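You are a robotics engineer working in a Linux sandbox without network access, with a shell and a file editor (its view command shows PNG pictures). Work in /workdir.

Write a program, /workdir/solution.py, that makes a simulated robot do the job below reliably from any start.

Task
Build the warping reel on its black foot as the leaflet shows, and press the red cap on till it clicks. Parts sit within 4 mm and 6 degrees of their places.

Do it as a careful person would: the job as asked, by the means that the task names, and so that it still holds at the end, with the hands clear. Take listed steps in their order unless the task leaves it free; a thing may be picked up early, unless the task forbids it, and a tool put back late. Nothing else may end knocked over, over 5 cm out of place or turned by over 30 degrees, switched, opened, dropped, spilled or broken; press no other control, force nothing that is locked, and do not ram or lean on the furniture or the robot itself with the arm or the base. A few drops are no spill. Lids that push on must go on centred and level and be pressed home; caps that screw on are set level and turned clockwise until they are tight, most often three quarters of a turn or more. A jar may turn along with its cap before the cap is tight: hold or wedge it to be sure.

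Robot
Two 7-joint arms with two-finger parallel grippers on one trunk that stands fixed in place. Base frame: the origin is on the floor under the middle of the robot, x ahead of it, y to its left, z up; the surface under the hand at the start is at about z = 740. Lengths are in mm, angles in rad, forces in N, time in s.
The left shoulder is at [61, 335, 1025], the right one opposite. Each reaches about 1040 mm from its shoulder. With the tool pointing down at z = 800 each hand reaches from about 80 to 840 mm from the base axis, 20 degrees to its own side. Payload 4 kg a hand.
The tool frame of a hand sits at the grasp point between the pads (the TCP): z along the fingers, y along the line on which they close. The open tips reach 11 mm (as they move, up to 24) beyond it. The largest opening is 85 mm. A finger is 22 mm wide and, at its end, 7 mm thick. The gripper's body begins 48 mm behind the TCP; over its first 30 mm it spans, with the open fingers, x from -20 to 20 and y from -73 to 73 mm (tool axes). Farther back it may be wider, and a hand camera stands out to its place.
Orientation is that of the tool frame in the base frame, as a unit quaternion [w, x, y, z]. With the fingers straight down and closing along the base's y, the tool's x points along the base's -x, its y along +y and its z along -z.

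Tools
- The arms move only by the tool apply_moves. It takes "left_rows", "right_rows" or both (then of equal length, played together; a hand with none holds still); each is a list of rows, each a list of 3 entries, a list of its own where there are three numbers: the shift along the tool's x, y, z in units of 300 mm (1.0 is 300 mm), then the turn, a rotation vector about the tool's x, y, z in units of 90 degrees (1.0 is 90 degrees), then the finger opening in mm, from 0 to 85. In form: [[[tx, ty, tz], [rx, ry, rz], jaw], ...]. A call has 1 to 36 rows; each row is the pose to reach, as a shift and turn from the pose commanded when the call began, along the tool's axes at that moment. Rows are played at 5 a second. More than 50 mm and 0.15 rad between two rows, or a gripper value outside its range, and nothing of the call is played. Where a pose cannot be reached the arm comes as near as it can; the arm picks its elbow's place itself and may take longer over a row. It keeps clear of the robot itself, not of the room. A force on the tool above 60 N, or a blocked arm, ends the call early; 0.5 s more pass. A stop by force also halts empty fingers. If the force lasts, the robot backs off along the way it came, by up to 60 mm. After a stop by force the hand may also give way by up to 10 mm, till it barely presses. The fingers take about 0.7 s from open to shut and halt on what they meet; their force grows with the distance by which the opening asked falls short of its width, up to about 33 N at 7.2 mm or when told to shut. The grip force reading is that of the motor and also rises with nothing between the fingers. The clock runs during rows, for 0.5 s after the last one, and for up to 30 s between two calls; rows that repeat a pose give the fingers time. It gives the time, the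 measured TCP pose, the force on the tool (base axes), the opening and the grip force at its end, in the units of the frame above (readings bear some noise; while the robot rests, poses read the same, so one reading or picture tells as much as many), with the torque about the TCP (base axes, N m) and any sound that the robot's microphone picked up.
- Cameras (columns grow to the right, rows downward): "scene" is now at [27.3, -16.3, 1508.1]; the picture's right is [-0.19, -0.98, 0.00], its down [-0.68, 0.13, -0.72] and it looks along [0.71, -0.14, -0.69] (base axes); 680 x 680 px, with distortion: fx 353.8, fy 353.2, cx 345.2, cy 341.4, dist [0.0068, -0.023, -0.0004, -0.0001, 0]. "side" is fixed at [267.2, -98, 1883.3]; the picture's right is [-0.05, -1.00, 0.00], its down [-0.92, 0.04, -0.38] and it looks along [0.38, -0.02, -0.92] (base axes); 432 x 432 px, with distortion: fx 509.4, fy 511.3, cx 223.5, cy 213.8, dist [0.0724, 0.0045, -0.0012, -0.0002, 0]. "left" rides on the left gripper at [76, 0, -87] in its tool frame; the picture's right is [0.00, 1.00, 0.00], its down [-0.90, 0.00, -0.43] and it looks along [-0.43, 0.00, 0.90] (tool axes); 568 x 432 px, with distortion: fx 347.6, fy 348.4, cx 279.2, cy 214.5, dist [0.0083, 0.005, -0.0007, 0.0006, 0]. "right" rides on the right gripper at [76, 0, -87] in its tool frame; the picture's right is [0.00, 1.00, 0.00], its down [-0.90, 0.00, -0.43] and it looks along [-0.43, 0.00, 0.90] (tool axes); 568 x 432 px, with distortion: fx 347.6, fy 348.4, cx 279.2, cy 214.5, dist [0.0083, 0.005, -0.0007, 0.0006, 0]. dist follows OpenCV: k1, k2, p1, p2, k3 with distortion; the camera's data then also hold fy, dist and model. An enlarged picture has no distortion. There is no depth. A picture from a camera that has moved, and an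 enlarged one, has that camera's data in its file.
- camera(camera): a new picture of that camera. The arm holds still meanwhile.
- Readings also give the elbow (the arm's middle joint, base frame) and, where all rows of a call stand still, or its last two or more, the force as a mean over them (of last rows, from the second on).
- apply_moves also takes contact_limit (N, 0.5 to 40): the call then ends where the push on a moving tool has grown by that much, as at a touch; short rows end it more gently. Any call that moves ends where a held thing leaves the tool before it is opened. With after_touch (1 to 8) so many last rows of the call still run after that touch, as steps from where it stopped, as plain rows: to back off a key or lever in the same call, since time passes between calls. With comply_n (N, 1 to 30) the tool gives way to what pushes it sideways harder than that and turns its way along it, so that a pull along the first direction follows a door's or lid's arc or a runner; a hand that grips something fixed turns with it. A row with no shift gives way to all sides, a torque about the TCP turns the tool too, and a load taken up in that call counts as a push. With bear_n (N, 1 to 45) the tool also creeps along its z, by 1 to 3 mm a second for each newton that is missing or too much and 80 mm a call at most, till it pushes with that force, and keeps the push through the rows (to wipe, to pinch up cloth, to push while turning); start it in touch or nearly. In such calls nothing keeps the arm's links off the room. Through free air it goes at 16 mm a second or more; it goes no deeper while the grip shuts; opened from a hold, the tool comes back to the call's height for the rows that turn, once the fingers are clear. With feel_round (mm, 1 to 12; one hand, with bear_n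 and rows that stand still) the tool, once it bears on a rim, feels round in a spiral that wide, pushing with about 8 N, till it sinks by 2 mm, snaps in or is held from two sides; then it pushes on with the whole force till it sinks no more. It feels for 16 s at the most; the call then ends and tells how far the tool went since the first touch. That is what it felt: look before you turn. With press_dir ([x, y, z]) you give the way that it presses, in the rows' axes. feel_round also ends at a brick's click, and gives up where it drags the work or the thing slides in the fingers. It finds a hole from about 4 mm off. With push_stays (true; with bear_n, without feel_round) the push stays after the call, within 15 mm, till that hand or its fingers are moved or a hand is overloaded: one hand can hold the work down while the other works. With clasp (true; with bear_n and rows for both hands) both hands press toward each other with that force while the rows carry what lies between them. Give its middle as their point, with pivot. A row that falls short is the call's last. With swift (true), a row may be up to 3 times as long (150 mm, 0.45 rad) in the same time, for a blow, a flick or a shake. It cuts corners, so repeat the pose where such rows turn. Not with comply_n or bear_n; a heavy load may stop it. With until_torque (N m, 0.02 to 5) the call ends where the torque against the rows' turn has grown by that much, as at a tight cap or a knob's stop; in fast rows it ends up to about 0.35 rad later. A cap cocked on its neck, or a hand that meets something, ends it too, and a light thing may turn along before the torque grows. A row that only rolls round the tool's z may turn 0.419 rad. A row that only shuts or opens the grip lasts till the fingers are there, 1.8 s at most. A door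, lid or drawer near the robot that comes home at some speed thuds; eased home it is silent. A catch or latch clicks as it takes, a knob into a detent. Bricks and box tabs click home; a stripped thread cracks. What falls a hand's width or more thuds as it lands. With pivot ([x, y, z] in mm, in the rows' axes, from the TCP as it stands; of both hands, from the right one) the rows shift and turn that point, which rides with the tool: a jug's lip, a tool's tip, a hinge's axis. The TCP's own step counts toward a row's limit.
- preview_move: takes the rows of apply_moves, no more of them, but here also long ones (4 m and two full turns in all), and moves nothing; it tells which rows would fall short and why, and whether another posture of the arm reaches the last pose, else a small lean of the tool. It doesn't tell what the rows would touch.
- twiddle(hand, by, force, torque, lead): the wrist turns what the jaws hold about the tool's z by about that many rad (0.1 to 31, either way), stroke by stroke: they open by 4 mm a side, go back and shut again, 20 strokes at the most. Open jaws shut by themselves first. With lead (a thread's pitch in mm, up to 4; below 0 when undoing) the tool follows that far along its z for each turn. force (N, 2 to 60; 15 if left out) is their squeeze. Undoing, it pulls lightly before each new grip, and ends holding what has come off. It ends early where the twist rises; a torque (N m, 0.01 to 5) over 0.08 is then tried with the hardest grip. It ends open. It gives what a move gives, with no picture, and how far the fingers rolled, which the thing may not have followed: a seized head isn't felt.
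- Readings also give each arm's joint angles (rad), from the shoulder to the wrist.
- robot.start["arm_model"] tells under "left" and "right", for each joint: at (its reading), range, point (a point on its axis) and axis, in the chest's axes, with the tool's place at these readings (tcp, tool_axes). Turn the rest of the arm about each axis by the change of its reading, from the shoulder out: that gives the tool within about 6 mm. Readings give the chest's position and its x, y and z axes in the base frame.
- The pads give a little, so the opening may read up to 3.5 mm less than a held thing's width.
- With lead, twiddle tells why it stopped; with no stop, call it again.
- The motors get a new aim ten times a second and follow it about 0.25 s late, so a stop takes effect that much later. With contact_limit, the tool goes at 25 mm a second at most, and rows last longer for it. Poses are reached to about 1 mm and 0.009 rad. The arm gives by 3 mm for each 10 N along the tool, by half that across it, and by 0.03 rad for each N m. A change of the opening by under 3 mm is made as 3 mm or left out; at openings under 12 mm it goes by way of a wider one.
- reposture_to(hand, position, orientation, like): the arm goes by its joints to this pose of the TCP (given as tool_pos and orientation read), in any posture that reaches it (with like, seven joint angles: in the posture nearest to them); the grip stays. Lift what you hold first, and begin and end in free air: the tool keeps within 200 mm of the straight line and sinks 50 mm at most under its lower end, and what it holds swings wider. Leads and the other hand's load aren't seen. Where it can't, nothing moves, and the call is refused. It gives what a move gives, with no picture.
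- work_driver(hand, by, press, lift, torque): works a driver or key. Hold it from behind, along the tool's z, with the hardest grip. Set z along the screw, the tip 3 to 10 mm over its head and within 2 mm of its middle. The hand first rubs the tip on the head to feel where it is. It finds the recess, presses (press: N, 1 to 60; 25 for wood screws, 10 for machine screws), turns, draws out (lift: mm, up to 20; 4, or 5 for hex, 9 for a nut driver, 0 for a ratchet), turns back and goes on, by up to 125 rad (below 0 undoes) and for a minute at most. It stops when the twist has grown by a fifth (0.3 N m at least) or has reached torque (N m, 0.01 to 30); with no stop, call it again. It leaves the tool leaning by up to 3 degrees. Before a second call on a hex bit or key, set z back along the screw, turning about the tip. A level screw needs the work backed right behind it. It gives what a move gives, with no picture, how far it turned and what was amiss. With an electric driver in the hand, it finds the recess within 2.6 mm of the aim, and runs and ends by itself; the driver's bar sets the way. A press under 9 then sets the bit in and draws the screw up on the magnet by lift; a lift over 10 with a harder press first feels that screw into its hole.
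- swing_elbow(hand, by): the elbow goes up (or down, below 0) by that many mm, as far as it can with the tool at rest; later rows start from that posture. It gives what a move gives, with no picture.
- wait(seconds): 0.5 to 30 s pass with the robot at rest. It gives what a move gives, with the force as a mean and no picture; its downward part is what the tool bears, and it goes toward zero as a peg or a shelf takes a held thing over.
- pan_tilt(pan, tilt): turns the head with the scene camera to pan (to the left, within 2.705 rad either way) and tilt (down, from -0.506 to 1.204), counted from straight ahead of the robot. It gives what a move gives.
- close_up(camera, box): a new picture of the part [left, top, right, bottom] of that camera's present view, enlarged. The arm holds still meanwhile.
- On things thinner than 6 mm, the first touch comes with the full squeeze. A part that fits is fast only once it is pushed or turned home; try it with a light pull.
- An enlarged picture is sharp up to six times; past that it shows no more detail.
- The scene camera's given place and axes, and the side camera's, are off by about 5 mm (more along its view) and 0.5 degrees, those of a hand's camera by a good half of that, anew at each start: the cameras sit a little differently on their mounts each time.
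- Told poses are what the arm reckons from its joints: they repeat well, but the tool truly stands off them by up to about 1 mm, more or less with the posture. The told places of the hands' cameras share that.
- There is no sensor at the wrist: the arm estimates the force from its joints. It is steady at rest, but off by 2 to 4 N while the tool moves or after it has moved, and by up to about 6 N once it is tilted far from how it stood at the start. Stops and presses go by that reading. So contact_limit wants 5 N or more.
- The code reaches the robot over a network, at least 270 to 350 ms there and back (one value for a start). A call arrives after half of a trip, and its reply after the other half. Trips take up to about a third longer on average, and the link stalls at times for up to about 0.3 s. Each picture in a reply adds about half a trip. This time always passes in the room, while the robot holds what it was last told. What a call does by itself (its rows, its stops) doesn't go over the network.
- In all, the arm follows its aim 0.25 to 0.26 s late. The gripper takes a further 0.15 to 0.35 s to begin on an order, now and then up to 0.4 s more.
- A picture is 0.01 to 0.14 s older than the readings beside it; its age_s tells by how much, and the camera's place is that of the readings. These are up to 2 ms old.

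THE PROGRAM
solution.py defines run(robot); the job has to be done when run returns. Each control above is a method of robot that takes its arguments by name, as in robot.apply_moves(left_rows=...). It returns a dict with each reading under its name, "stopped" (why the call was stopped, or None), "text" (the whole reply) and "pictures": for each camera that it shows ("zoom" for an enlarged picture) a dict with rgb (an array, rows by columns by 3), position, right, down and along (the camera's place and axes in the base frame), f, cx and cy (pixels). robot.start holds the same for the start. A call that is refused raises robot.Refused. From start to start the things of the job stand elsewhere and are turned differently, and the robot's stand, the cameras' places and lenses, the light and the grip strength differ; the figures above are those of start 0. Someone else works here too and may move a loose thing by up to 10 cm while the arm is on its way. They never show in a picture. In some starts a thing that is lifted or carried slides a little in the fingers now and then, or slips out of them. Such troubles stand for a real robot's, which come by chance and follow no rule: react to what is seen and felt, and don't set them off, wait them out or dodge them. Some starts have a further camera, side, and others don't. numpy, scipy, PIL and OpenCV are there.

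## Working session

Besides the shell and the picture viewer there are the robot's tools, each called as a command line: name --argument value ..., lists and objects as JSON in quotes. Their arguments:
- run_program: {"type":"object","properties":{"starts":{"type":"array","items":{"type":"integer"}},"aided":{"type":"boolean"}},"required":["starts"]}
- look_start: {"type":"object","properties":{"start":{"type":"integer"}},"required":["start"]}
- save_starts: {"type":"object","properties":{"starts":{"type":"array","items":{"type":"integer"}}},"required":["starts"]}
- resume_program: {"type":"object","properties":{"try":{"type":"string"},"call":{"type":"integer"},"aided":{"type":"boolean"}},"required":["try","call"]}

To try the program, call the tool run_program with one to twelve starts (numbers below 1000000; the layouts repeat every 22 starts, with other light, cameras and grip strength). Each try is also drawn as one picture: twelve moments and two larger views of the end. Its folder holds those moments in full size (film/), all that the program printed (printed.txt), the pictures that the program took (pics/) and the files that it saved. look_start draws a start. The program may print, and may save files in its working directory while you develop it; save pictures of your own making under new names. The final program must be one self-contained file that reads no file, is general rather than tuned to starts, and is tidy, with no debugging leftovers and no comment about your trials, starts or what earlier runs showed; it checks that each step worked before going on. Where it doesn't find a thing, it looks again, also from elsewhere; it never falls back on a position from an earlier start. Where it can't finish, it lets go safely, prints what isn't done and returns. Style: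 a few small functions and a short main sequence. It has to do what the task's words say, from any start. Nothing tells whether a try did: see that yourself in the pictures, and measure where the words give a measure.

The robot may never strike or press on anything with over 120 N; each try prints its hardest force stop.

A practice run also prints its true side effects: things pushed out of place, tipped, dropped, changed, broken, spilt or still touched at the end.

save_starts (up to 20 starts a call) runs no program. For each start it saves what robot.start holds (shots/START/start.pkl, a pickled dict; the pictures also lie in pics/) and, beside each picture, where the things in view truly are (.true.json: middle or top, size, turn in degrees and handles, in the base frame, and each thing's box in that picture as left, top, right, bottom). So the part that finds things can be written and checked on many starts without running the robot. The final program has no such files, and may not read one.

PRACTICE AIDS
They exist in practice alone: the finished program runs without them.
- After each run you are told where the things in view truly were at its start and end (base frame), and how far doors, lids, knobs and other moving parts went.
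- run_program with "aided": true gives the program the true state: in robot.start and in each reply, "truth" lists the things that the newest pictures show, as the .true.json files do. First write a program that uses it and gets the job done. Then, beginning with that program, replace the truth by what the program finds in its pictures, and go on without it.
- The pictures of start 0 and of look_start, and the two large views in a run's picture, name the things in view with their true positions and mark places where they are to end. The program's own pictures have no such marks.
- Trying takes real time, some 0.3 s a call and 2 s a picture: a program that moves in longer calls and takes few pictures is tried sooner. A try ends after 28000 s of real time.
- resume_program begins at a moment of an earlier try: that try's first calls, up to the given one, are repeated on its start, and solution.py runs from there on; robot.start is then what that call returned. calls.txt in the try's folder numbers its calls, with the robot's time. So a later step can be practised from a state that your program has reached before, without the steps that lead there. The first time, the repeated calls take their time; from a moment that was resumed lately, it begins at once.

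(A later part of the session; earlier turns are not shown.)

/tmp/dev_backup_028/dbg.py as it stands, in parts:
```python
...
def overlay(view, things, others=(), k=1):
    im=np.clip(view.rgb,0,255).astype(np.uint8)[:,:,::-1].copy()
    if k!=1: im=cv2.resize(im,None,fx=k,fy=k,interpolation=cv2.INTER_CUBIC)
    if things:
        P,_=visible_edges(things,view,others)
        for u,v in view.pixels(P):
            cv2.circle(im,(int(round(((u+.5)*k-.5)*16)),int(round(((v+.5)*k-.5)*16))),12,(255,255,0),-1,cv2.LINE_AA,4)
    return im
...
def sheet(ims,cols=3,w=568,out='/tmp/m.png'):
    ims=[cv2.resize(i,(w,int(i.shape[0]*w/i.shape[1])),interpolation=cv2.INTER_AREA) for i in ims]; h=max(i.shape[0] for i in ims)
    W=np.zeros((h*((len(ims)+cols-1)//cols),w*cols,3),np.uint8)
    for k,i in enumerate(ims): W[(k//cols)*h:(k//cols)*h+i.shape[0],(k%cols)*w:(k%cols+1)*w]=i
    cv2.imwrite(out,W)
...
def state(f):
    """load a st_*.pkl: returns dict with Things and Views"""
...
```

```bash
cd /workdir; cut -c1-300 runs/031_start234/printed.txt | sed -n 86,125p; sed -n 100,124p runs/031_start234/calls.txt | cut -c1-200
```

```text
[294s #102]    CPU find_rack 2.0
[294s #102] scan 1 bearing ring 
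[294s #102] scan 1 cap 
[294s #102] scan 1 stave 
[294s #102]       stave [766.6, -387.1, 823.8] yaw -0.5 lean [-0.3, -0.0] False 0.66
[294s #102]       stave [708.5, -386.7, 823.8] yaw -0.5 lean [-0.4, -0.1] False 0.66
[294s #102]       stave [766.9, -327.3, 823.8] yaw -0.5 lean [-0.3, -0.1] False 0.64
[294s #102]       stave [708.8, -327.0, 823.8] yaw -0.5 lean [-0.3, -0.0] False 0.63
[294s #102]       rack [698.8, -356.8, 740.0] yaw -0.5 lean [-0.0, -0.0] False 0.85
[308s #106]    fit inspect rack [701.6, -358.8, 740.0] yaw 0.3 lean [0.0, -0.0] True 0.82
[308s #106]    seated? cross arm [690.6, -116.0, 790.6] yaw -79.8 lean [0.3, 1.7] DOWN 0 0.98
[308s #106] scan 2 cross arm sure
[308s #106]       cross arm [713.0, 164.5, 755.0] yaw 1.2 lean [-0.3, 0.9] DOWN False 0.86
[308s #106]       cross arm [716.7, 274.6, 755.0] yaw 0.4 lean [-0.0, -0.0] DOWN False 0.07
[308s #106]       cross arm [716.7, 218.7, 755.0] yaw 0.4 lean [0.0, 0.0] False 0.44
[308s #106]    CPU scan 7.4
[329s #111]    fit inspect rack [701.6, -358.8, 740.0] yaw 0.3 lean [0.0, -0.0] False 0.0
[329s #111]    seated? cross arm [691.9, -116.4, 794.2] yaw 100.1 lean [-0.8, -1.4] DOWN 0 1.0
[329s #111] scan 2 cross arm sure
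[329s #111]       cross arm [711.7, 274.6, 755.4] yaw 0.6 lean [0.1, 1.3] DOWN True 0.86
[329s #111]       cross arm [712.7, 162.4, 754.7] yaw 0.9 lean [0.4, 0.5] DOWN True 0.84
[329s #111]       cross arm [712.3, 218.4, 755.3] yaw 0.6 lean [-0.2, -1.0] True 0.83
[329s #111]    CPU scan 5.4
[329s #111] TAKE cross arm [712.7, 162.4, 754.7] yaw 0.9 lean [0.4, 0.5] DOWN at [659.6, 161.5, 772.5] head 1 tilt 35
[337s #113]    fit take cross arm [712.4, 162.7, 754.7] yaw 0.9 lean [0.3, 0.4] DOWN True 0.9
[348s #119] took left 26.1 at [658.9, 162.5, 817.9] head 1 tilt 35 [0.733, 0.791, 0.532, 1.847, 1.585, -0.103, -2.082]
[358s #121]    MISSED left [  29.  -154.3   14.6] [-2.2  0.   4.1] [1.276, 1.367, 2.012, 1.37, 1.655, -1.426, -3.063] at [644.7, -155.0, 983.1] head 10 tilt 35 31
[364s #123]    MISSED left [  28.9 -153.9   14.3] [-2.2  0.2  4.1] [1.267, 1.389, 2.047, 1.368, 1.625, -1.457, -3.063] at [644.7, -155.0, 983.1] head 10 tilt 35 15
[364s #123] TROUBLE the left hand was held up on its way
[364s #123]    CPU travel 7.5
[364s #123]    travel left [-0.78, -0.81, -0.81, -0.78, -0.79, -0.8, -0.84, -0.81, -0.83, -0.84, -0.81, -0.82, -0.83, -0.85, -0.54, -0.54, -0.54, -0.54, -0.54, -0.54, -0.55, -0.54, -0.54, -0.54, -0.54, -0.54, -0.54, -0.54] now -0.18 [1.267, 1.389, 2.047, 1.368, 1.625, -1.457, -3.063]
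the left hand was held up on its way
[370s #125]    MISSED left [ 28.3 -85.   14.7] [-2.2  0.2  4.1] [1.269, 1.389, 2.047, 1.367, 1.625, -1.456, -3.067] at [633.4, -88.0, 983.1] head 10 tilt 35 7
[376s #127]    MISSED left [ 27.3 -84.   14.4] [-2.2  0.2  4.1] [1.264, 1.403, 2.07, 1.367, 1.606, -1.478, -3.068] at [633.4, -88.0, 983.1] head 10 tilt 35 7
[376s #127] TROUBLE the left hand was held up on its way
[376s #127]    CPU travel 6.2
[376s #127]    travel left [-0.55, -0.54, -0.54, -0.54, -0.54, -0.55, -0.54, -0.55, -0.55, -0.55, -0.55, -0.54, -0.54, -0.55, -0.54, -0.54, -0.56, -0.55, -0.55, -0.54, -0.54, -0.54, -0.54, -0.55, -0.54, -0.55, -0.55, -0.54, -0.54, -0.55, -0.54, -0.54, -0.56, -0.55, -0.54, -0.54] now -0.21 [1.264, 1.
the left hand was held up on its way
[382s #129]    MISSED left [ 299.7 -194.6  -30.2] [ 2.9  0.  -3.2] [1.272, 1.408, 2.084, 1.374, 1.599, -1.491, -3.063] at [417.0, -199.9, 792.1] head 0 tilt 35 32
[389s #131]    MISSED left [ 294.8 -190.7  -32.3] [ 2.9  0.  -3.2] [1.286, 1.41, 2.084, 1.381, 1.604, -1.489, -3.07] at [417.0, -199.9, 792.1] head 0 tilt 35 31
100 288.4 s apply_moves
101 294.2 s apply_moves
102 294.6 s close_up
103 306.1 s apply_moves
104 306.5 s camera
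105 308.5 s apply_moves
106 308.9 s camera
107 321.9 s apply_moves
108 326.4 s apply_moves
109 326.8 s camera
110 328.9 s apply_moves
111 329.3 s camera
112 337.1 s apply_moves
113 337.4 s camera
114 338.7 s apply_moves
115 340.8 s apply_moves
116 342.1 s apply_moves
117 344.1 s apply_moves
118 345.9 s apply_moves
119 347.8 s apply_moves
120 357.1 s apply_moves
121 358.5 s wait
122 363.2 s apply_moves
123 364.5 s wait
124 368.3 s apply_moves
```

View /workdir/runs/031_start234/film.png

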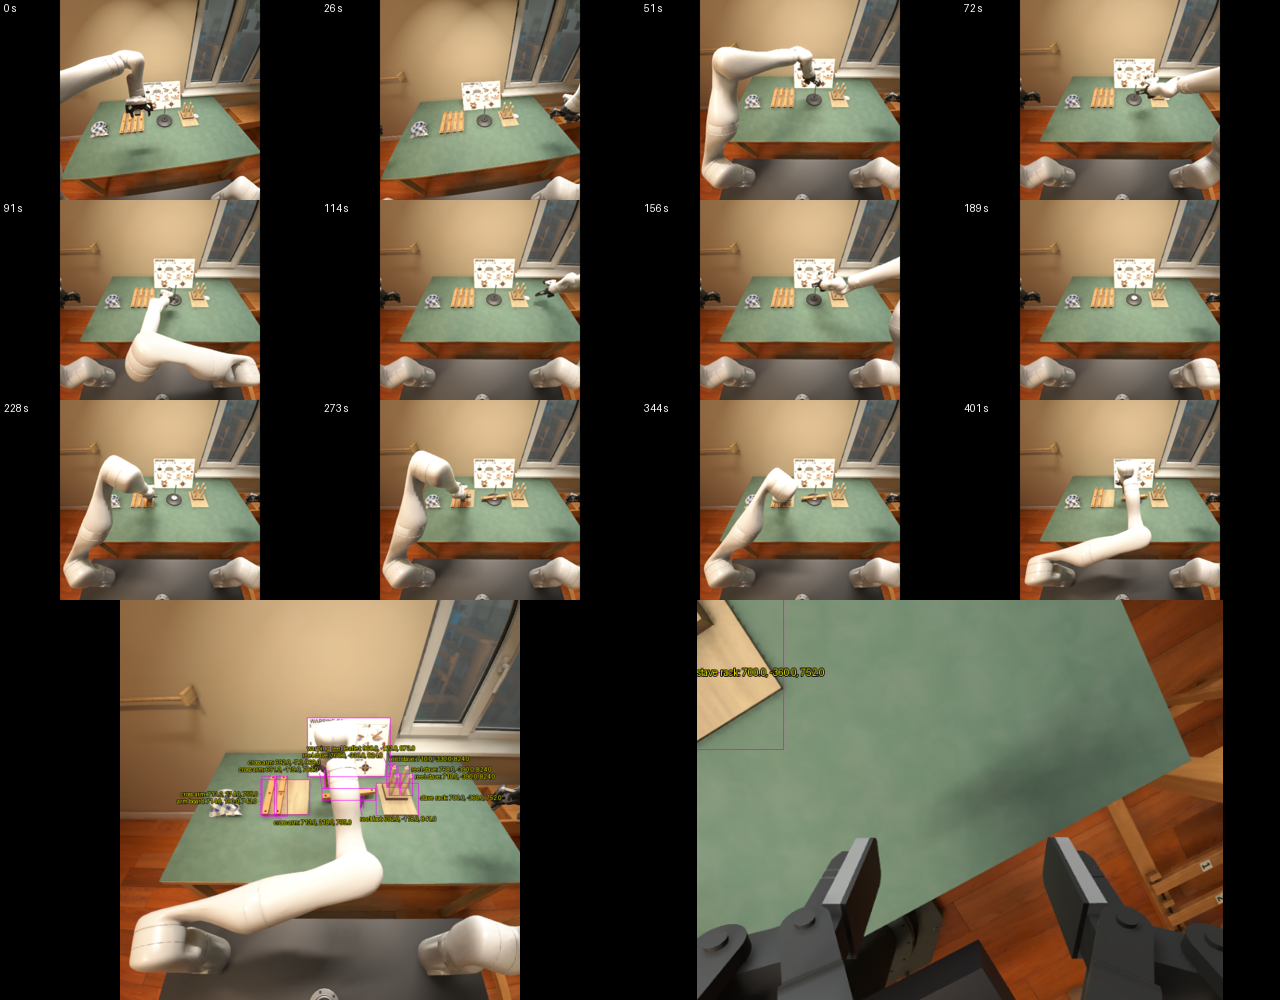

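```bash
cd /workdir; grep -n "TAKE cap" runs/031_start244/printed.txt | head -1; awk '/TAKE cap/{f=1} f' runs/031_start244/printed.txt | grep "^\[" | grep -v "CPU\|scan 1 \|rack \[" | cut -c1-220 | head -75
```

```text
248:[761s #313] TAKE cap [594.8, -400.6, 756.5] yaw 0.0 lean [0.1, 0.0] at [588.6, -399.0, 775.1] head -14 tilt 20
[761s #313] TAKE cap [594.8, -400.6, 756.5] yaw 0.0 lean [0.1, 0.0] at [588.6, -399.0, 775.1] head -14 tilt 20
[766s #315]    fit take cap [594.9, -400.5, 756.6] yaw 0.0 lean [0.0, -0.1] True 0.74
[780s #324] took right 21.6 at [589.0, -398.9, 820.0] head -14 tilt 20 [-0.005, 0.625, 0.14, 1.897, -0.103, 0.284, -0.051]
[780s #325]    stopped: stopped in row 13 (right hand): the held thing left the tool; the commanded pose is now the measured one
[784s #325] TROUBLE the cap slipped out of the fingers
[789s #327]    fit follow_foot foot [647.5, -175.8, 740.0] yaw 0.0 lean [0.0, 0.0] True 0.68
[789s #327]       cap [577.5, -229.7, 751.0] yaw 0.0 lean [0.0, 0.0] False 0.8
[798s #331] scan 2 cap sure
[798s #331]       cap [577.5, -229.7, 751.0] yaw 0.0 lean [0.0, 0.0] False 0.0
[806s #334]    fit follow_foot foot [647.8, -176.0, 740.0] yaw -0.0 lean [0.0, 0.0] True 0.64
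[806s #334]    upright? True 1 [ 661. -291.] 0.72 lean [-3.5  2.1] 0.7 glint [1.01]
[806s #334]    upright? True 1 [634. -61.] 0.8 lean [-0.9  0.8] 0.79 glint [1.01]
[806s #334]    upright? True 1 [ 763. -164.] 0.81 lean [2.1 0.2] 0.79 glint [1.02]
[806s #334]    upright? True 1 [ 533. -188.] 0.81 lean [-1.5  1.3] 0.82 glint [1.01]
[818s #336]    travel right [0.32, 0.32, 0.34, 0.78] now 0.88 [-1.77, -0.929, -2.011, 2.222, -0.862, 0.201, -0.433]
[824s #339] scan 2 cap sure
[824s #339]       cap [574.7, -228.1, 754.3] yaw 0.0 lean [0.3, 0.5] True 0.61
[824s #339] TAKE cap [574.7, -228.1, 754.3] yaw 0.0 lean [0.3, 0.5] at [569.2, -237.6, 772.1] head 59 tilt 41
[850s #342]    travel right [-0.79, -0.11, -0.11, -0.35, -0.59, -0.32, -0.11, -0.11, -0.04, -0.05, -0.09, -0.14, -0.06, -0.05, 0.04, -0.0, -0.01, 0.01, 0.53] now 0.87 [-0.592, 0.85, -0.574, 1.96, -0.965, 0.323, 2.189]
[850s #343]    fit take cap [574.2, -228.0, 754.8] yaw 0.0 lean [0.1, 0.4] True 0.69
[865s #352] took right 22.0 at [569.1, -237.6, 817.7] head 59 tilt 42 [-0.586, 0.836, -0.56, 1.962, -0.988, 0.34, 2.204]
[873s #353]    travel right [0.2, 0.23, 0.73] now 1.61 [0.475, 0.311, 0.278, 2.009, -0.75, 0.136, 0.723]
[873s #355] held cap [617.6, -182.5, 964.3] yaw -45.0 lean [0.4, 1.7] moved [-0.9  0.4 -0.2] [-1.5  0.2  0. ] 0.58
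[873s #355]    fit follow_foot foot [647.9, -176.5, 740.0] yaw 0.0 lean [0.0, 0.0] True 0.78
[873s #355]    fit measure_seat x [648.3, -176.6, 740.0] yaw -0.0 lean [-0.0, 0.0] True 0.81
[873s #355] seat [ 648.3 -176.6  941. ] at [608.1, -185.7, 982.6] head 15 tilt 42 [0.475, 0.311, 0.278, 2.009, -0.75, 0.136, 0.723]
[880s #358] over: off [ 0.2 -0.  18.2]
[880s #359]    stopped: stopped in row 6 (right hand): the force on the tool changed by as much as was asked; the commanded pose now l
[882s #359]    held at [ 648.7 -176.5  956.5] [-0.7, 0.8, -1.9]
[899s #360]    PRESS {'bear_n': 9, 'feel_round': 2} [ 638.9 -180.2  974.5] [ 638.7 -181.3  972.1] [1.8, -0.5, 6.4] [-0.2, -1.0, -1.9]
[899s #361]    stopped: stopped in row 5 (right hand): the force on the tool changed by as much as was asked; the commanded pose now l
[901s #361]    held at [ 647.7 -177.5  954.2] [0.4, 0.5, 0.8]
[918s #362]    PRESS {'bear_n': 9, 'feel_round': 3} [ 637.7 -181.2  972.1] [ 635.1 -182.3  970.7] [1.2, -0.3, 4.8] [-2.6, -1.5, -1.5]
[918s #363]    stopped: stopped in row 5 (right hand): the force on the tool changed by as much as was asked; the commanded pose now l
[920s #363]    held at [ 644.1 -178.6  953. ] [-0.7, 0.5, -1.5]
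[920s #363] lowered: False off [-1.   0.1 12. ] [-0.7, 0.5, -1.5]
[922s #364] TROUBLE the cap doesn't go home
[925s #368] held cap [617.3, -183.2, 967.6] yaw -45.6 lean [1.7, -0.4] moved [-0.   0.   3.3] [0.7 0.7 0.1] 0.56
[925s #368]    fit follow_foot foot [647.3, -176.7, 740.0] yaw 0.0 lean [-0.0, -0.0] True 0.72
[925s #368]    fit measure_seat x [648.4, -176.5, 740.0] yaw -0.0 lean [-0.0, 0.0] True 0.8
[925s #368] seat [ 648.4 -176.5  941. ] at [607.9, -186.7, 982.6] head 14 tilt 42 [0.417, 0.309, 0.22, 2.005, -0.721, 0.138, 0.677]
[936s #375] over: off [-0.2 -0.7 17.4]
[936s #376]    stopped: stopped in row 6 (right hand): the force on the tool changed by as much as was asked; the commanded pose now l
[939s #376]    held at [ 649.3 -177.1  957.3] [0.6, 0.5, -1.0]
[956s #377]    PRESS {'bear_n': 9, 'feel_round': 2} [ 639.4 -180.7  972. ] [ 635.2 -176.7  971. ] [-1.7, -2.7, 5.5] [-4.0, 3.8, -0.5]
[956s #378]    stopped: stopped in row 5 (right hand): the force on the tool changed by as much as was asked; the commanded pose now l
[958s #378]    held at [ 645.3 -173.   956.7] [0.0, -0.8, -0.4]
[958s #379]    stopped: stopped in row 6 (right hand): it sank and bears again, or is held from two sides; the commanded pose is now t
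[969s #379]    PRESS {'bear_n': 9, 'feel_round': 3} [ 635.3 -176.2  971.4] [ 630.1 -167.2  960.6] [-2.1, 2.3, -2.3] [-5.6, 8.6, -10.5]
[969s #380]    stopped: stopped in row 4 (right hand): the force on the tool changed by as much as was asked; the commanded pose now l
[971s #380]    held at [ 640.7 -164.3  946.3] [-1.8, 2.2, -1.7]
[971s #380] lowered: True off [0.5 0.2 5.3] [-1.8, 2.2, -1.7]
[973s #381]    PRESS {'bear_n': 14} [ 630.4 -167.   960.9] [ 630.5 -166.9  960.6] [-8.7, 0.6, 14.1] [-5.6, 8.6, -10.5]
[975s #382]    PRESS {'bear_n': 22} [ 630.5 -166.9  960.6] [ 630.4 -166.9  960.4] [-12.0, 0.6, 21.9] [-5.6, 8.6, -10.5]
[977s #383]    PRESS {'bear_n': 30} [ 630.4 -166.9  960.4] [ 630.2 -166.9  960.1] [-14.2, -0.3, 29.9] [-5.6, 8.6, -10.5]
[979s #384]    PRESS {'bear_n': 2} [ 630.2 -166.9  960.1] [ 630.8 -167.1  961.1] [-3.5, 0.2, 1.7] [-5.6, 8.6, -10.5]
[982s #386] TROUBLE the cap doesn't go home
[982s #386] TROUBLE there is no place to put the cap down
[984s #389] held cap [619.2, -183.9, 962.6] yaw -44.8 lean [0.1, 0.2] moved [-0.2 -0.3 -0. ] [-0.  -0.   0.1] 0.56
[984s #389]    fit follow_foot foot [648.2, -176.6, 740.0] yaw 0.0 lean [0.0, -0.0] True 0.76
[984s #389]    fit measure_seat x [648.4, -176.5, 740.1] yaw -0.0 lean [0.0, 0.0] True 0.8
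[984s #389] seat [ 648.4 -176.5  941. ] at [609.6, -187.1, 977.4] head 14 tilt 43 [0.295, 0.319, 0.065, 2.03, -0.693, 0.056, 0.684]
[992s #393] over: off [ 0.1 -0.2 17.9]
[992s #394]    stopped: stopped in row 6 (right hand): the force on the tool changed by as much as was asked; the commanded pose now l
[994s #394]    held at [ 648.9 -177.1  957. ] [0.9, 0.7, -1.6]
[1012s #395]    PRESS {'bear_n': 9, 'feel_round': 2} [ 639.2 -180.4  971.7] [ 638.7 -177.3  971.5] [-1.8, 2.0, 4.7] [-0.2, 2.9, 0.1]
[1012s #396]    stopped: stopped in row 4 (right hand): the force on the tool changed by as much as was asked; the commanded pose now l
[1013s #396]    held at [ 648.6 -175.3  957.3] [-0.1, 0.5, -0.9]
[1013s #397]    stopped: stopped in row 6 (right hand): it sank and bears again, or is held from two sides; the commanded pose is now t
[1023s #397]    PRESS {'bear_n': 9, 'feel_round': 3} [ 638.9 -178.6  972. ] [ 633.8 -164.3  965. ] [-2.2, -1.0, -2.2] [-5.6, 14.0, -6.7]
[1023s #398]    stopped: stopped in row 4 (right hand): the force on the tool changed by as much as was asked; the commanded pose now l
[1024s #398]    held at [ 644.4 -161.4  951.2] [-0.3, -1.4, -2.7]
[1024s #398] lowered: False off [ 0.8 -0.1 10.2] [-0.3, -1.4, -2.7]
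[1026s #399] TROUBLE the cap doesn't go home
[1026s #399] END wall 2278 cpu 114
```

```bash
cd /workdir; ls runs/031_start244 | grep "_3[3-9]" | tr '\n' ' '; cat dev/env.py; cat > /tmp/t12.py <<'E'
exec(open('/workdir/dev/env.py').read())
ims=[]
for f in ('st_339_scan_CAP','st_343_take','st_355_held','st_368_held'):
    s=state(f'runs/031_start244/{f}.pkl')
    for v in s['views'][-2:]: ims.append(overlay(v,[]))
sheet(ims,3,560)
E
python3 /tmp/t12.py
```

```text
ov_331_scan.jpg ov_339_scan.jpg ov_343_take.jpg ov_355_seat.jpg ov_368_seat.jpg ov_389_seat.jpg st_331_scan_CAP.pkl st_334_upright.pkl st_339_scan_CAP.pkl st_343_take.pkl st_355_held.pkl st_368_held.pkl st_389_held.pkl import glob
for _f in sorted(glob.glob('/workdir/dev/p[0-9]_*.py'))+['/workdir/dev/dbg.py']: exec(compile(open(_f).read(),_f,'exec'))
```

View /tmp/m.png

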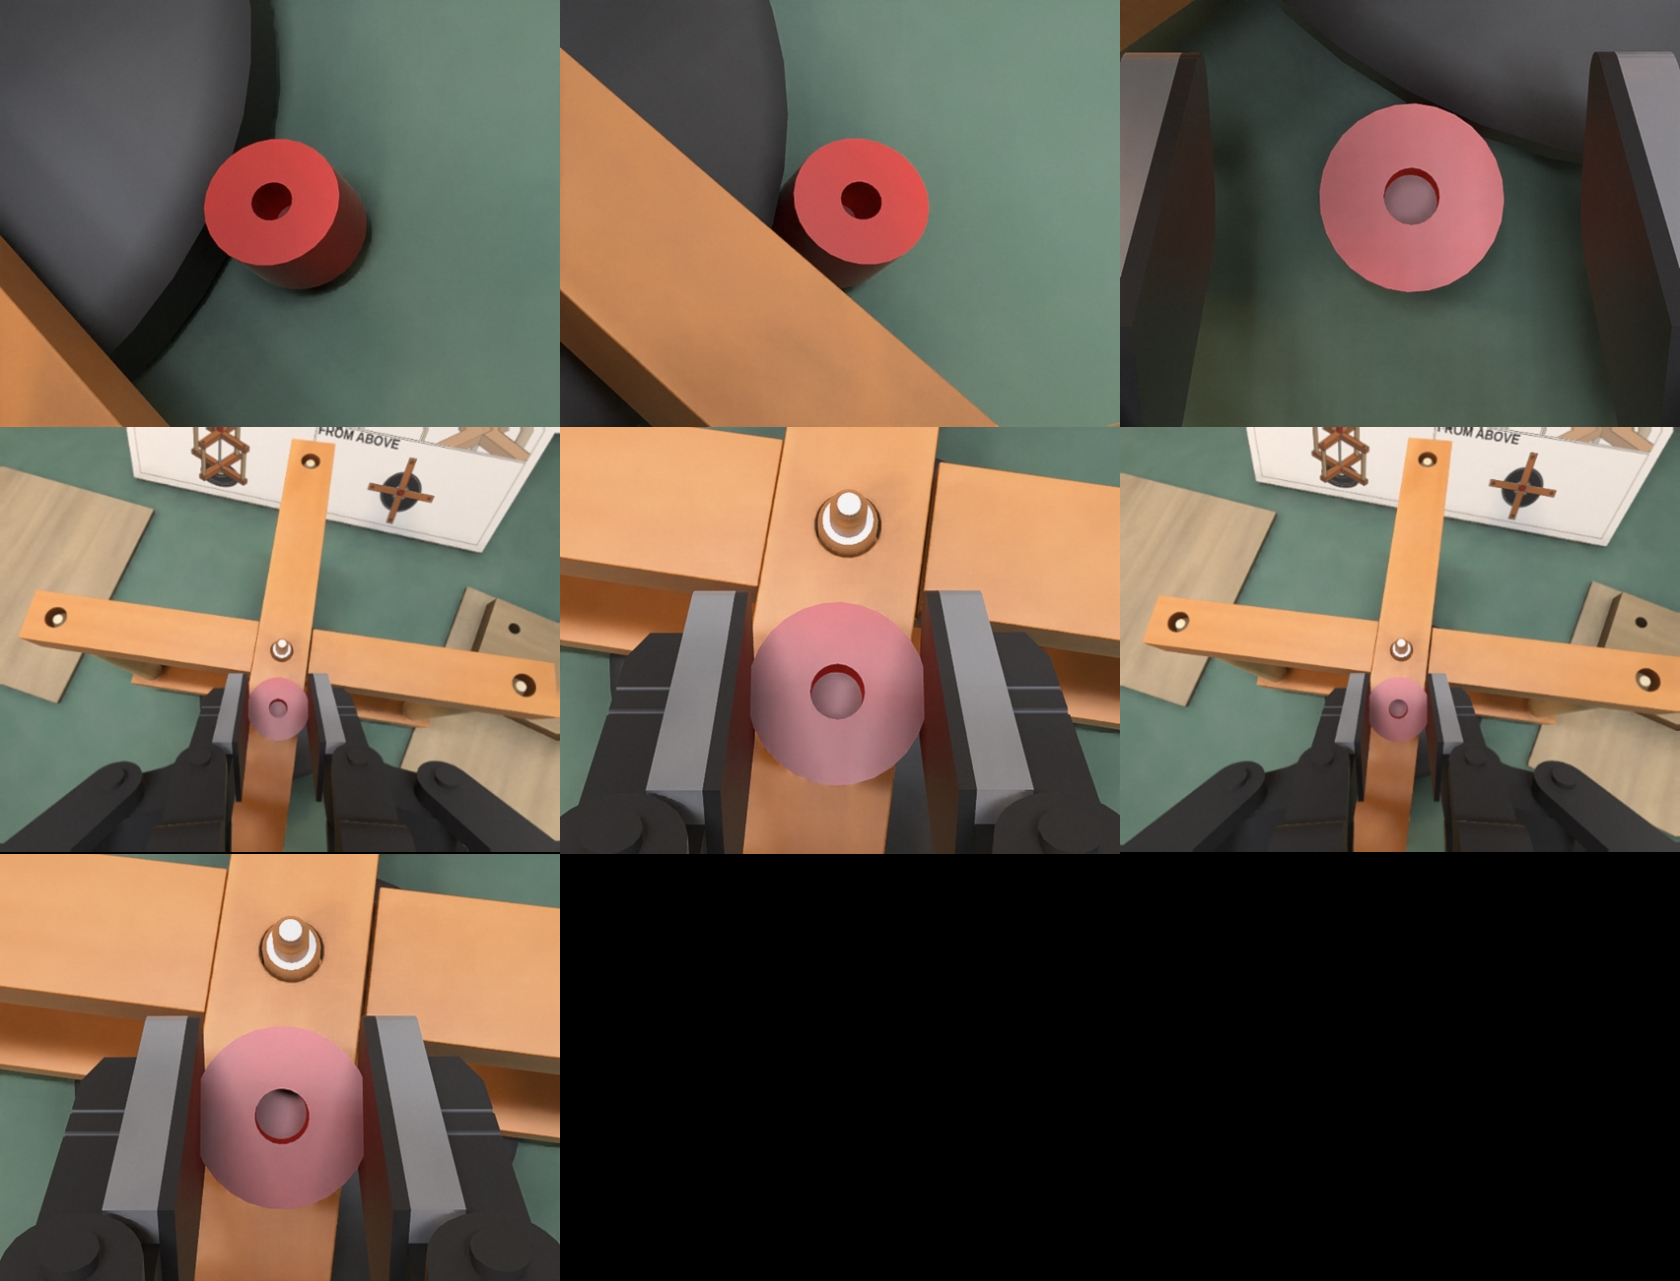

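```bash
cd /workdir; awk '/#26[0-9]\]/{f=1} f' runs/031_start253/printed.txt | grep "^\[" | grep -v "CPU\|scan 1 \|rack \[\|follow_foot\|stopped" | cut -c1-170 | head -120
```

```text
[656s #261]    let go [-0.5  0.3 -2.8]
[656s #262]    seated? cross arm [663.0, 51.6, 922.0] yaw 19.6 lean [0.5, 0.2] DOWN 0.86 1.0
[667s #265]    upright? False 1 [695. -58.] 0.68 lean [-5.7  0.3] 0.52 glint [0.36]
[676s #269]    upright? True 2 [695. -58.] 0.78 lean [0.1 0.1] 0.78 glint [1.0, 0.94]
[676s #269]    upright? True 1 [625. 161.] 0.79 lean [-12.3  -3.4] 0.47 glint [1.01]
[676s #269]    upright? True 1 [768.  92.] 0.8 lean [12.8  1.8] 0.48 glint [0.99]
[676s #269]    upright? True 1 [552.  12.] 0.84 lean [-9.6 -0.5] 0.51 glint [1.01]
[683s #273] scan 2 cap sure
[683s #273]       cap [664.4, -298.2, 749.9] yaw -60.2 lean [-8.9, 24.1] DOWN True 0.64
[683s #273] TROUBLE there is no cap that can be taken
[719s #275]       cap [664.0, -302.4, 751.0] yaw 0.0 lean [0.0, 0.0] False 0.55
[719s #276]    upright? False 1 [695. -58.] 0.67 lean [-2.2  0.1] 0.64 glint [0.37]
[730s #280]    upright? True 2 [695. -58.] 0.69 lean [4.2 5. ] 0.63 glint [0.71, 1.0]
[730s #280]    upright? True 1 [626. 161.] 0.78 lean [-1.3 -0.5] 0.78 glint [1.01]
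[730s #280]    upright? True 1 [768.  92.] 0.82 lean [12.6  2. ] 0.49 glint [0.99]
[730s #280]    upright? True 1 [552.  12.] 0.84 lean [-3.9 -0.3] 0.77 glint [1.01]
[739s #284] scan 2 cap sure
[739s #284]       cap [664.7, -299.3, 748.9] yaw -179.4 lean [-3.9, 12.7] DOWN True 0.63
[739s #284] TAKE cap [664.7, -299.3, 748.9] yaw -179.4 lean [-3.9, 12.7] DOWN at [654.7, -292.9, 768.6] head -44 tilt 41
[763s #288]    fit take cap [664.7, -299.3, 748.9] yaw -179.4 lean [-3.9, 12.7] DOWN False 0.27
[763s #288] TROUBLE the cap is not where it was
[763s #288] took left 35.2 at [655.0, -293.5, 810.4] head -44 tilt 41 [0.75, 1.189, -0.319, 0.89, 0.906, 0.501, -0.644]
[774s #291]       cap [664.2, -302.4, 751.0] yaw 0.0 lean [0.0, 0.0] False 0.53
[774s #292]    upright? False 1 [695. -58.] 0.67 lean [-2.2  0.1] 0.63 glint [0.36]
[786s #296]    upright? False 2 [695. -58.] 0.7 lean [0.3 0.1] 0.7 glint [0.68, 0.97]
[786s #296]    seated? stave [699.5, -55.8, 854.9] yaw -0.0 lean [1.3, 1.1] 0.58 1.0
[786s #296] scan 2 stave sure
[794s #300] scan 2 cap sure
[794s #300]       cap [665.5, -298.8, 748.6] yaw -61.3 lean [0.3, 18.2] DOWN True 0.76
[794s #300] TAKE cap [665.5, -298.8, 748.6] yaw -61.3 lean [0.3, 18.2] DOWN at [657.8, -290.9, 768.5] head -62 tilt 40
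[819s #305]    fit take cap [667.2, -300.6, 748.9] yaw -60.2 lean [-0.2, 18.7] DOWN True 0.75
[832s #311] took left 21.6 at [658.9, -292.7, 812.9] head -61 tilt 39 [0.623, 1.213, -0.475, 0.857, 0.679, 0.48, -0.026]
[840s #313] held cap [468.5, -200.7, 776.5] yaw -15.5 lean [89.2, -0.7] moved [-1.4 -1.4  1.2] [ 0.  -0.2 -0.9] 0.72
[849s #317]    held at [ 470.4 -200.4  752.8] [-2.0, -1.5, 1.6]
[853s #319] TAKE cap [470.4, -200.4, 751.0] yaw 0.0 lean [90.0, 0.0] at [483.5, -200.4, 767.4] head 0 tilt 35
[871s #323]    fit take cap [471.1, -196.8, 751.5] yaw -176.2 lean [88.7, 1.3] DOWN True 0.56
[884s #330] took right 20.8 at [485.2, -195.9, 812.8] head 1 tilt 35 [0.079, 1.056, -0.321, 1.134, 0.105, 1.576, -0.333]
[894s #334] held cap [619.9, 31.0, 966.4] yaw 29.8 lean [4.5, 2.3] moved [-0.1  1.4  1.3] [-2.3  4.4 -0.1] 0.58
[894s #334]    fit measure_seat x [661.0, 52.9, 740.0] yaw -0.0 lean [-0.0, -0.0] True 0.64
[894s #334] seat [661.   52.9 941. ] at [605.8, 21.5, 978.3] head 30 tilt 55 [0.728, 0.482, 0.169, 1.972, -0.01, -0.265, -0.084]
[903s #339] over: off [ 0.1 -0.1 17.7]
[905s #340]    held at [661.7  53.  956.3] [0.6, -0.6, -0.1]
[923s #341]    PRESS {'bear_n': 9, 'feel_round': 2} [646.7  42.9 966.5] [645.5  43.1 966. ] [1.2, -1.1, 7.9] [-1.0, 0.0, -0.2]
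[925s #342]    held at [659.8  52.9 956.1] [1.3, 0.7, 0.8]
[942s #343]    PRESS {'bear_n': 9, 'feel_round': 3} [644.7  42.8 966.1] [645.5  40.3 966.1] [2.2, 3.3, 6.5] [0.9, -2.4, -0.1]
[944s #344]    held at [660.   46.9 956.2] [0.4, 1.0, 0.9]
[944s #344] lowered: False off [-0.4 -3.5 15.2] [0.4, 1.0, 0.9]
[946s #345] TROUBLE the cap doesn't go home
[956s #348] held cap [468.4, -200.9, 774.5] yaw 20.2 lean [89.2, -0.7] moved [-2.  -0.  -0.1] [ 0.  -0.5 -0.7] 0.57
[977s #358]       cap [464.9, -204.0, 751.0] yaw 0.0 lean [0.0, 0.0] False 0.62
[988s #362] scan 2 cap sure
[988s #362]       cap [464.9, -204.0, 751.0] yaw 0.0 lean [0.0, 0.0] False 0.0
[997s #365]    upright? True 1 [626. 162.] 0.79 lean [-1.5 -0.5] 0.8 glint [1.01]
[997s #365]    upright? True 1 [768.  92.] 0.84 lean [12.7  2. ] 0.48 glint [0.98]
[997s #365]    upright? True 1 [552.  12.] 0.83 lean [-5.5 -0.3] 0.61 glint [1.02]
[997s #365]    upright? False 1 [695. -59.] 0.68 lean [-1.1 -0. ] 0.68 glint [0.35]
[1006s #369]    upright? False 2 [695. -59.] 0.79 lean [0.2 0.1] 0.79 glint [0.98, 0.7]
[1006s #369]    seated? stave [703.2, -55.1, 854.0] yaw -0.0 lean [4.9, 1.5] 0.43 0.97
[1006s #369] scan 2 stave sure
[1006s #369] TAKE cross arm [659.9, 51.9, 921.0] yaw 20.4 lean [-0.0, 0.0] DOWN at [610.2, 33.4, 939.2] head 20 tilt 35
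[1035s #372]    fit take cross arm [660.6, 52.3, 921.1] yaw 19.6 lean [-0.1, -0.0] DOWN True 0.82
[1046s #377] took left 25.9 at [610.8, 34.9, 979.1] head 20 tilt 35 [0.586, 0.628, -0.269, 1.407, 0.859, 1.018, -1.564]
[1061s #379]    travel left [0.32, 0.7] now 1.0 [-0.791, 0.984, -0.862, 1.93, 0.157, 0.564, 1.606]
[1061s #380] held cross arm [470.7, 197.3, 773.0] yaw -90.0 lean [0.1, 0.0] DOWN moved [ 0.9 -2.4 -0.8] [-0.  0. -0.] 0.93
[1074s #386] TAKE cross arm [660.2, 51.9, 921.0] yaw -72.3 lean [0.0, -0.0] at [644.2, 102.4, 939.2] head -72 tilt 35
[1079s #388]    fit take cross arm [662.1, 51.7, 921.0] yaw -70.7 lean [0.1, -0.1] True 0.75
[1093s #396] took left 25.9 at [645.0, 101.6, 979.8] head -71 tilt 35 [-0.304, 0.763, -0.794, 1.361, 0.017, 0.833, 0.988]
[1101s #398] held cross arm [530.5, 198.8, 772.5] yaw -89.8 lean [-0.0, -1.0] moved [ 0.3 -0.6 -1.1] [ 1.   0.  -0.1] 0.87
[1125s #408]       cross arm [461.2, 200.9, 755.0] yaw -89.9 lean [0.0, 0.0] DOWN False 0.86
[1125s #408]       cross arm [521.6, 201.1, 755.0] yaw -89.7 lean [-0.0, -0.0] False 0.81
[1125s #408]       cap [464.8, -203.8, 751.0] yaw 0.0 lean [0.0, 0.0] False 0.63
[1125s #408]    seated? stave [701.9, -57.9, 852.4] yaw 0.0 lean [1.3, -0.4] 0.51 1.0
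[1142s #412]    seated? stave [699.1, -55.2, 852.1] yaw 0.0 lean [-0.1, 0.0] 0.65 1.0
[1142s #412] scan 2 stave sure
[1142s #412]       stave [699.1, -55.2, 852.1] yaw 0.0 lean [-0.1, 0.0] False 0.65
[1149s #416]    seated? stave [698.9, -55.8, 853.0] yaw -0.0 lean [-0.1, 0.0] 0.58 1.0
[1149s #416] scan 2 stave sure
[1156s #418]    upright? True 1 [621. 160.] 0.75 lean [1.2 0.3] 0.76 glint False
[1156s #418]    upright? True 1 [768.  92.] 0.58 lean [1.6 0.1] 0.68 glint False
[1156s #418]    upright? True 1 [552.  12.] 0.76 lean [ 0.9 -0.1] 0.76 glint False
[1156s #418]    upright? True 1 [699. -58.] 0.72 lean [ 1.2 -0.2] 0.72 glint False
[1166s #422] scan 2 cross arm sure
[1166s #422]       cross arm [471.3, 201.2, 749.1] yaw -89.9 lean [1.6, 0.2] DOWN True 0.89
[1166s #422]       cross arm [530.9, 201.3, 748.7] yaw -89.7 lean [-0.6, -0.1] True 0.86
[1166s #422] TAKE cross arm [530.9, 201.3, 748.7] yaw -89.7 lean [-0.6, -0.1] at [530.4, 254.3, 767.0] head -90 tilt 35
[1177s #424]    fit take cross arm [530.9, 201.3, 748.7] yaw -89.7 lean [-0.6, -0.1] False 0.1
[1177s #424] TROUBLE the cross arm is not where it was
[1177s #424] took left 38.1 at [531.2, 253.3, 809.0] head -90 tilt 35 [-0.501, 0.855, -0.456, 1.728, -0.391, 0.756, 2.054]
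[1185s #426]       cross arm [461.2, 200.8, 755.0] yaw -89.9 lean [0.0, 0.0] DOWN False 0.87
[1185s #426]       cross arm [505.6, 136.0, 755.0] yaw -89.0 lean [-0.0, -0.0] False 0.81
[1185s #426]       cap [464.8, -203.8, 751.0] yaw 0.0 lean [0.0, 0.0] False 0.63
[1185s #427]    upright? True 1 [621. 160.] 0.76 lean [1.2 0.3] 0.76 glint False
[1185s #427]    upright? True 1 [768.  92.] 0.58 lean [1.6 0.1] 0.68 glint False
[1185s #427]    upright? True 1 [552.  12.] 0.76 lean [ 0.9 -0.1] 0.76 glint False
[1185s #427]    upright? True 1 [699. -58.] 0.72 lean [ 1.2 -0.3] 0.72 glint False
[1202s #431] scan 2 cross arm sure
[1202s #431]       cross arm [467.5, 201.0, 748.3] yaw -90.1 lean [-2.9, -0.5] DOWN True 0.9
[1202s #431]       cross arm [511.9, 136.5, 747.8] yaw -89.1 lean [-1.0, 0.3] True 0.85
[1202s #431] TAKE cross arm [511.9, 136.5, 747.8] yaw -89.1 lean [-1.0, 0.3] at [510.8, 189.6, 765.8] head -89 tilt 35
[1222s #433]    travel left [0.19, 0.19, 0.19, 0.22, 0.22, 0.18, 0.18, 0.19, 0.2, 0.19, 0.27, 0.23, 0.17, 0.18, 0.21, 0.2, 0.19, 0.24] now 0.39 [-0.792, 1.353, -1.401, 1.
[1222s #434]    fit take cross arm [512.0, 135.8, 747.8] yaw -89.3 lean [-0.9, 0.1] True 0.88
[1229s #438] TROUBLE something is in the way of the fingers at the cross arm
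[1229s #438] took left 38.1 at [510.8, 189.6, 805.0] head -89 tilt 35 [-0.792, 1.353, -1.391, 1.836, 1.0, 0.836, 0.756]
[1241s #441]       cross arm [461.2, 200.9, 755.0] yaw -89.9 lean [0.0, 0.0] DOWN False 0.87
[1241s #441]       cross arm [505.6, 136.1, 755.0] yaw -89.0 lean [-0.0, -0.0] False 0.81
[1241s #441]       cap [464.7, -203.8, 751.0] yaw 0.0 lean [0.0, 0.0] False 0.63
[1241s #442]    upright? True 1 [621. 160.] 0.76 lean [1.2 0.3] 0.76 glint False
[1241s #442]    upright? True 1 [768.  92.] 0.58 lean [1.6 0.1] 0.68 glint False
[1241s #442]    upright? True 1 [552.  12.] 0.76 lean [ 0.9 -0.1] 0.76 glint False
[1241s #442]    upright? True 1 [699. -58.] 0.72 lean [ 1.2 -0.2] 0.72 glint False
[1259s #446] scan 2 cross arm sure
[1259s #446]       cross arm [471.2, 200.8, 749.6] yaw -90.0 lean [-0.6, 0.1] DOWN False 0.86
[1259s #446]       cross arm [515.1, 136.3, 749.0] yaw -89.1 lean [-0.4, -0.1] True 0.84
[1259s #446] TAKE cross arm [515.1, 136.3, 749.0] yaw -89.1 lean [-0.4, -0.1] at [514.2, 188.6, 767.5] head -89 tilt 20
[1267s #448]    fit take cross arm [514.9, 136.3, 748.8] yaw -89.0 lean [-0.4, 0.4] True 0.89
[1280s #455] took left 25.9 at [513.0, 188.7, 811.8] head -89 tilt 20 [-0.108, 0.695, -0.271, 1.826, -0.318, 0.611, 1.716]
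[1287s #458] held cross arm [687.9, 61.4, 963.2] yaw -70.5 lean [0.3, -1.1] moved [ 0.5 -0.3 -1.9] [ 1.   0.4 -0.2] 0.74
[1287s #458]    fit measure_seat x [662.6, 50.3, 740.0] yaw -0.0 lean [-0.0, -0.0] True 0.71
[1287s #458] seat [662.6  50.3 921. ] at [669.7, 111.0, 983.4] head -70 tilt 20 [0.152, 0.726, -0.113, 1.059, -0.232, 1.171, 1.068]
[1297s #464] over: off [-0.1  0.  38.2]
```

```bash
cd /workdir; ls runs/031_start253 | grep "st_2[6-9]\|st_30\|st_36" | tr '\n' ' '; cat dev/dbg.py; cat > /tmp/t12.py <<'E'
exec(open('/workdir/dev/env.py').read())
ims=[]
for f in ('st_273_scan_CAP','st_284_scan_CAP','st_300_scan_CAP','st_305_take','st_334_held'):
    s=state(f'runs/031_start253/{f}.pkl')
    for v in s['views'][-2:]: ims.append(overlay(v,[]))
sheet(ims,3,500)
E
python3 /tmp/t12.py
```

```text
st_262_seated.pkl st_265_upright.pkl st_269_upright.pkl st_273_scan_CAP.pkl st_275_scan_ARM.pkl st_275_scan_CAP.pkl st_275_scan_RING.pkl st_275_scan_STAVE.pkl st_276_upright.pkl st_280_upright.pkl st_284_scan_CAP.pkl st_288_take.pkl st_291_scan_ARM.pkl st_291_scan_CAP.pkl st_291_scan_RING.pkl st_291_scan_STAVE.pkl st_292_upright.pkl st_296_scan_STAVE.pkl st_296_upright.pkl st_300_scan_CAP.pkl st_305_take.pkl st_362_scan_CAP.pkl st_365_upright.pkl st_369_scan_STAVE.pkl st_369_upright.pkl # dev helpers: exec'd on top of the solution's namespace
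import json, glob
def load(f, corr=np.eye(4), opening=None):
    d=json.load(open(f.replace('.png','.json'))); d={k:(np.array(v) if isinstance(v,list) else v) for k,v in d.items()}
    d['rgb']=cv2.imread(f)[:,:,::-1].copy(); v=View(d,corr)
    if opening is not None: v.hand=hand_at(v.pose@inv(corr)@inv(CAMERA_MOUNT),opening)
    return v
def overlay(view, things, others=(), k=1):
    im=np.clip(view.rgb,0,255).astype(np.uint8)[:,:,::-1].copy()
    if k!=1: im=cv2.resize(im,None,fx=k,fy=k,interpolation=cv2.INTER_CUBIC)
    if things:
        P,_=visible_edges(things,view,others)
        for u,v in view.pixels(P):
            cv2.circle(im,(int(round(((u+.5)*k-.5)*16)),int(round(((v+.5)*k-.5)*16))),12,(255,255,0),-1,cv2.LINE_AA,4)
    return im
def classes(view):
    im=np.zeros(view.rgb.shape,np.uint8)
    for n,c in dict(green=(0,90,0),grey=(80,80,80),tan=(110,170,200),orange=(0,120,255),red=(0,0,255),white=(255,255,255)).items(): im[view.colours[n]>0]=c
    return im
def sheet(ims,cols=3,w=568,out='/tmp/m.png'):
    ims=[cv2.resize(i,(w,int(i.shape[0]*w/i.shape[1])),interpolation=cv2.INTER_AREA) for i in ims]; h=max(i.shape[0] for i in ims)
    W=np.zeros((h*((len(ims)+cols-1)//cols),w*cols,3),np.uint8)
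    for k,i in enumerate(ims): W[(k//cols)*h:(k//cols)*h+i.shape[0],(k%cols)*w:(k%cols+1)*w]=i
    cv2.imwrite(out,W)
def desc(t): return f"{t.shape.name} at {np.round(t.at,2)} yaw {bearing(t.pose[:3,0]):.2f} axis {np.round(np.degrees(np.arcsin(np.clip(t.pose[:2,2],-1,1))),1)}{'' if t.pose[2,2]>0 else ' DOWN'}"
np.set_printoptions(precision=2,suppress=True,linewidth=170)
import pickle, os
def state(f):
    """load a st_*.pkl: returns dict with Things and Views"""
    d=pickle.load(open(f,'rb')); G=globals()
    def T(t):
        if not t: return None
        x=Thing(G[t[0]],t[1].copy()); x.sure=len(t)>2 and t[2]; return x
    views=[]
    js=sorted(glob.glob(os.path.dirname(f)+'/pics/*.json'))
    for call,corr,hand in d['views']:
        best=None
        for j in js:
            m=json.load(open(j)); e=np.abs(np.array(list(m['position'])+[m['f'],m['cx'],m['cy']])-call).sum()
            e=e+1e-6*abs(int(os.path.basename(j)[:3])-1.15*int(os.path.basename(f)[3:6]))
            if best is None or e<best[0]: best=(e,j)
        v=load(best[1].replace('.json','.png'),corr); v.file=best[1]
        if hand: v.hand=hand_at(hand[0],hand[1])
        if d['table'] is not None: v.keep_to(d['table'])
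        views.append(v)
    d['views']=views
    for k in ('foot','leaflet','rack','thing'): d[k]=T(d.get(k))
    for k in ('built','loose'): d[k]=[T(t) for t in d[k]]
    d['held']={n:T(h[1]) for n,h in d['hands'].items()}
    d['fixed']=[t for t in [d['foot'],d['leaflet'],d['rack']]+d['built'] if t]
    return d
```

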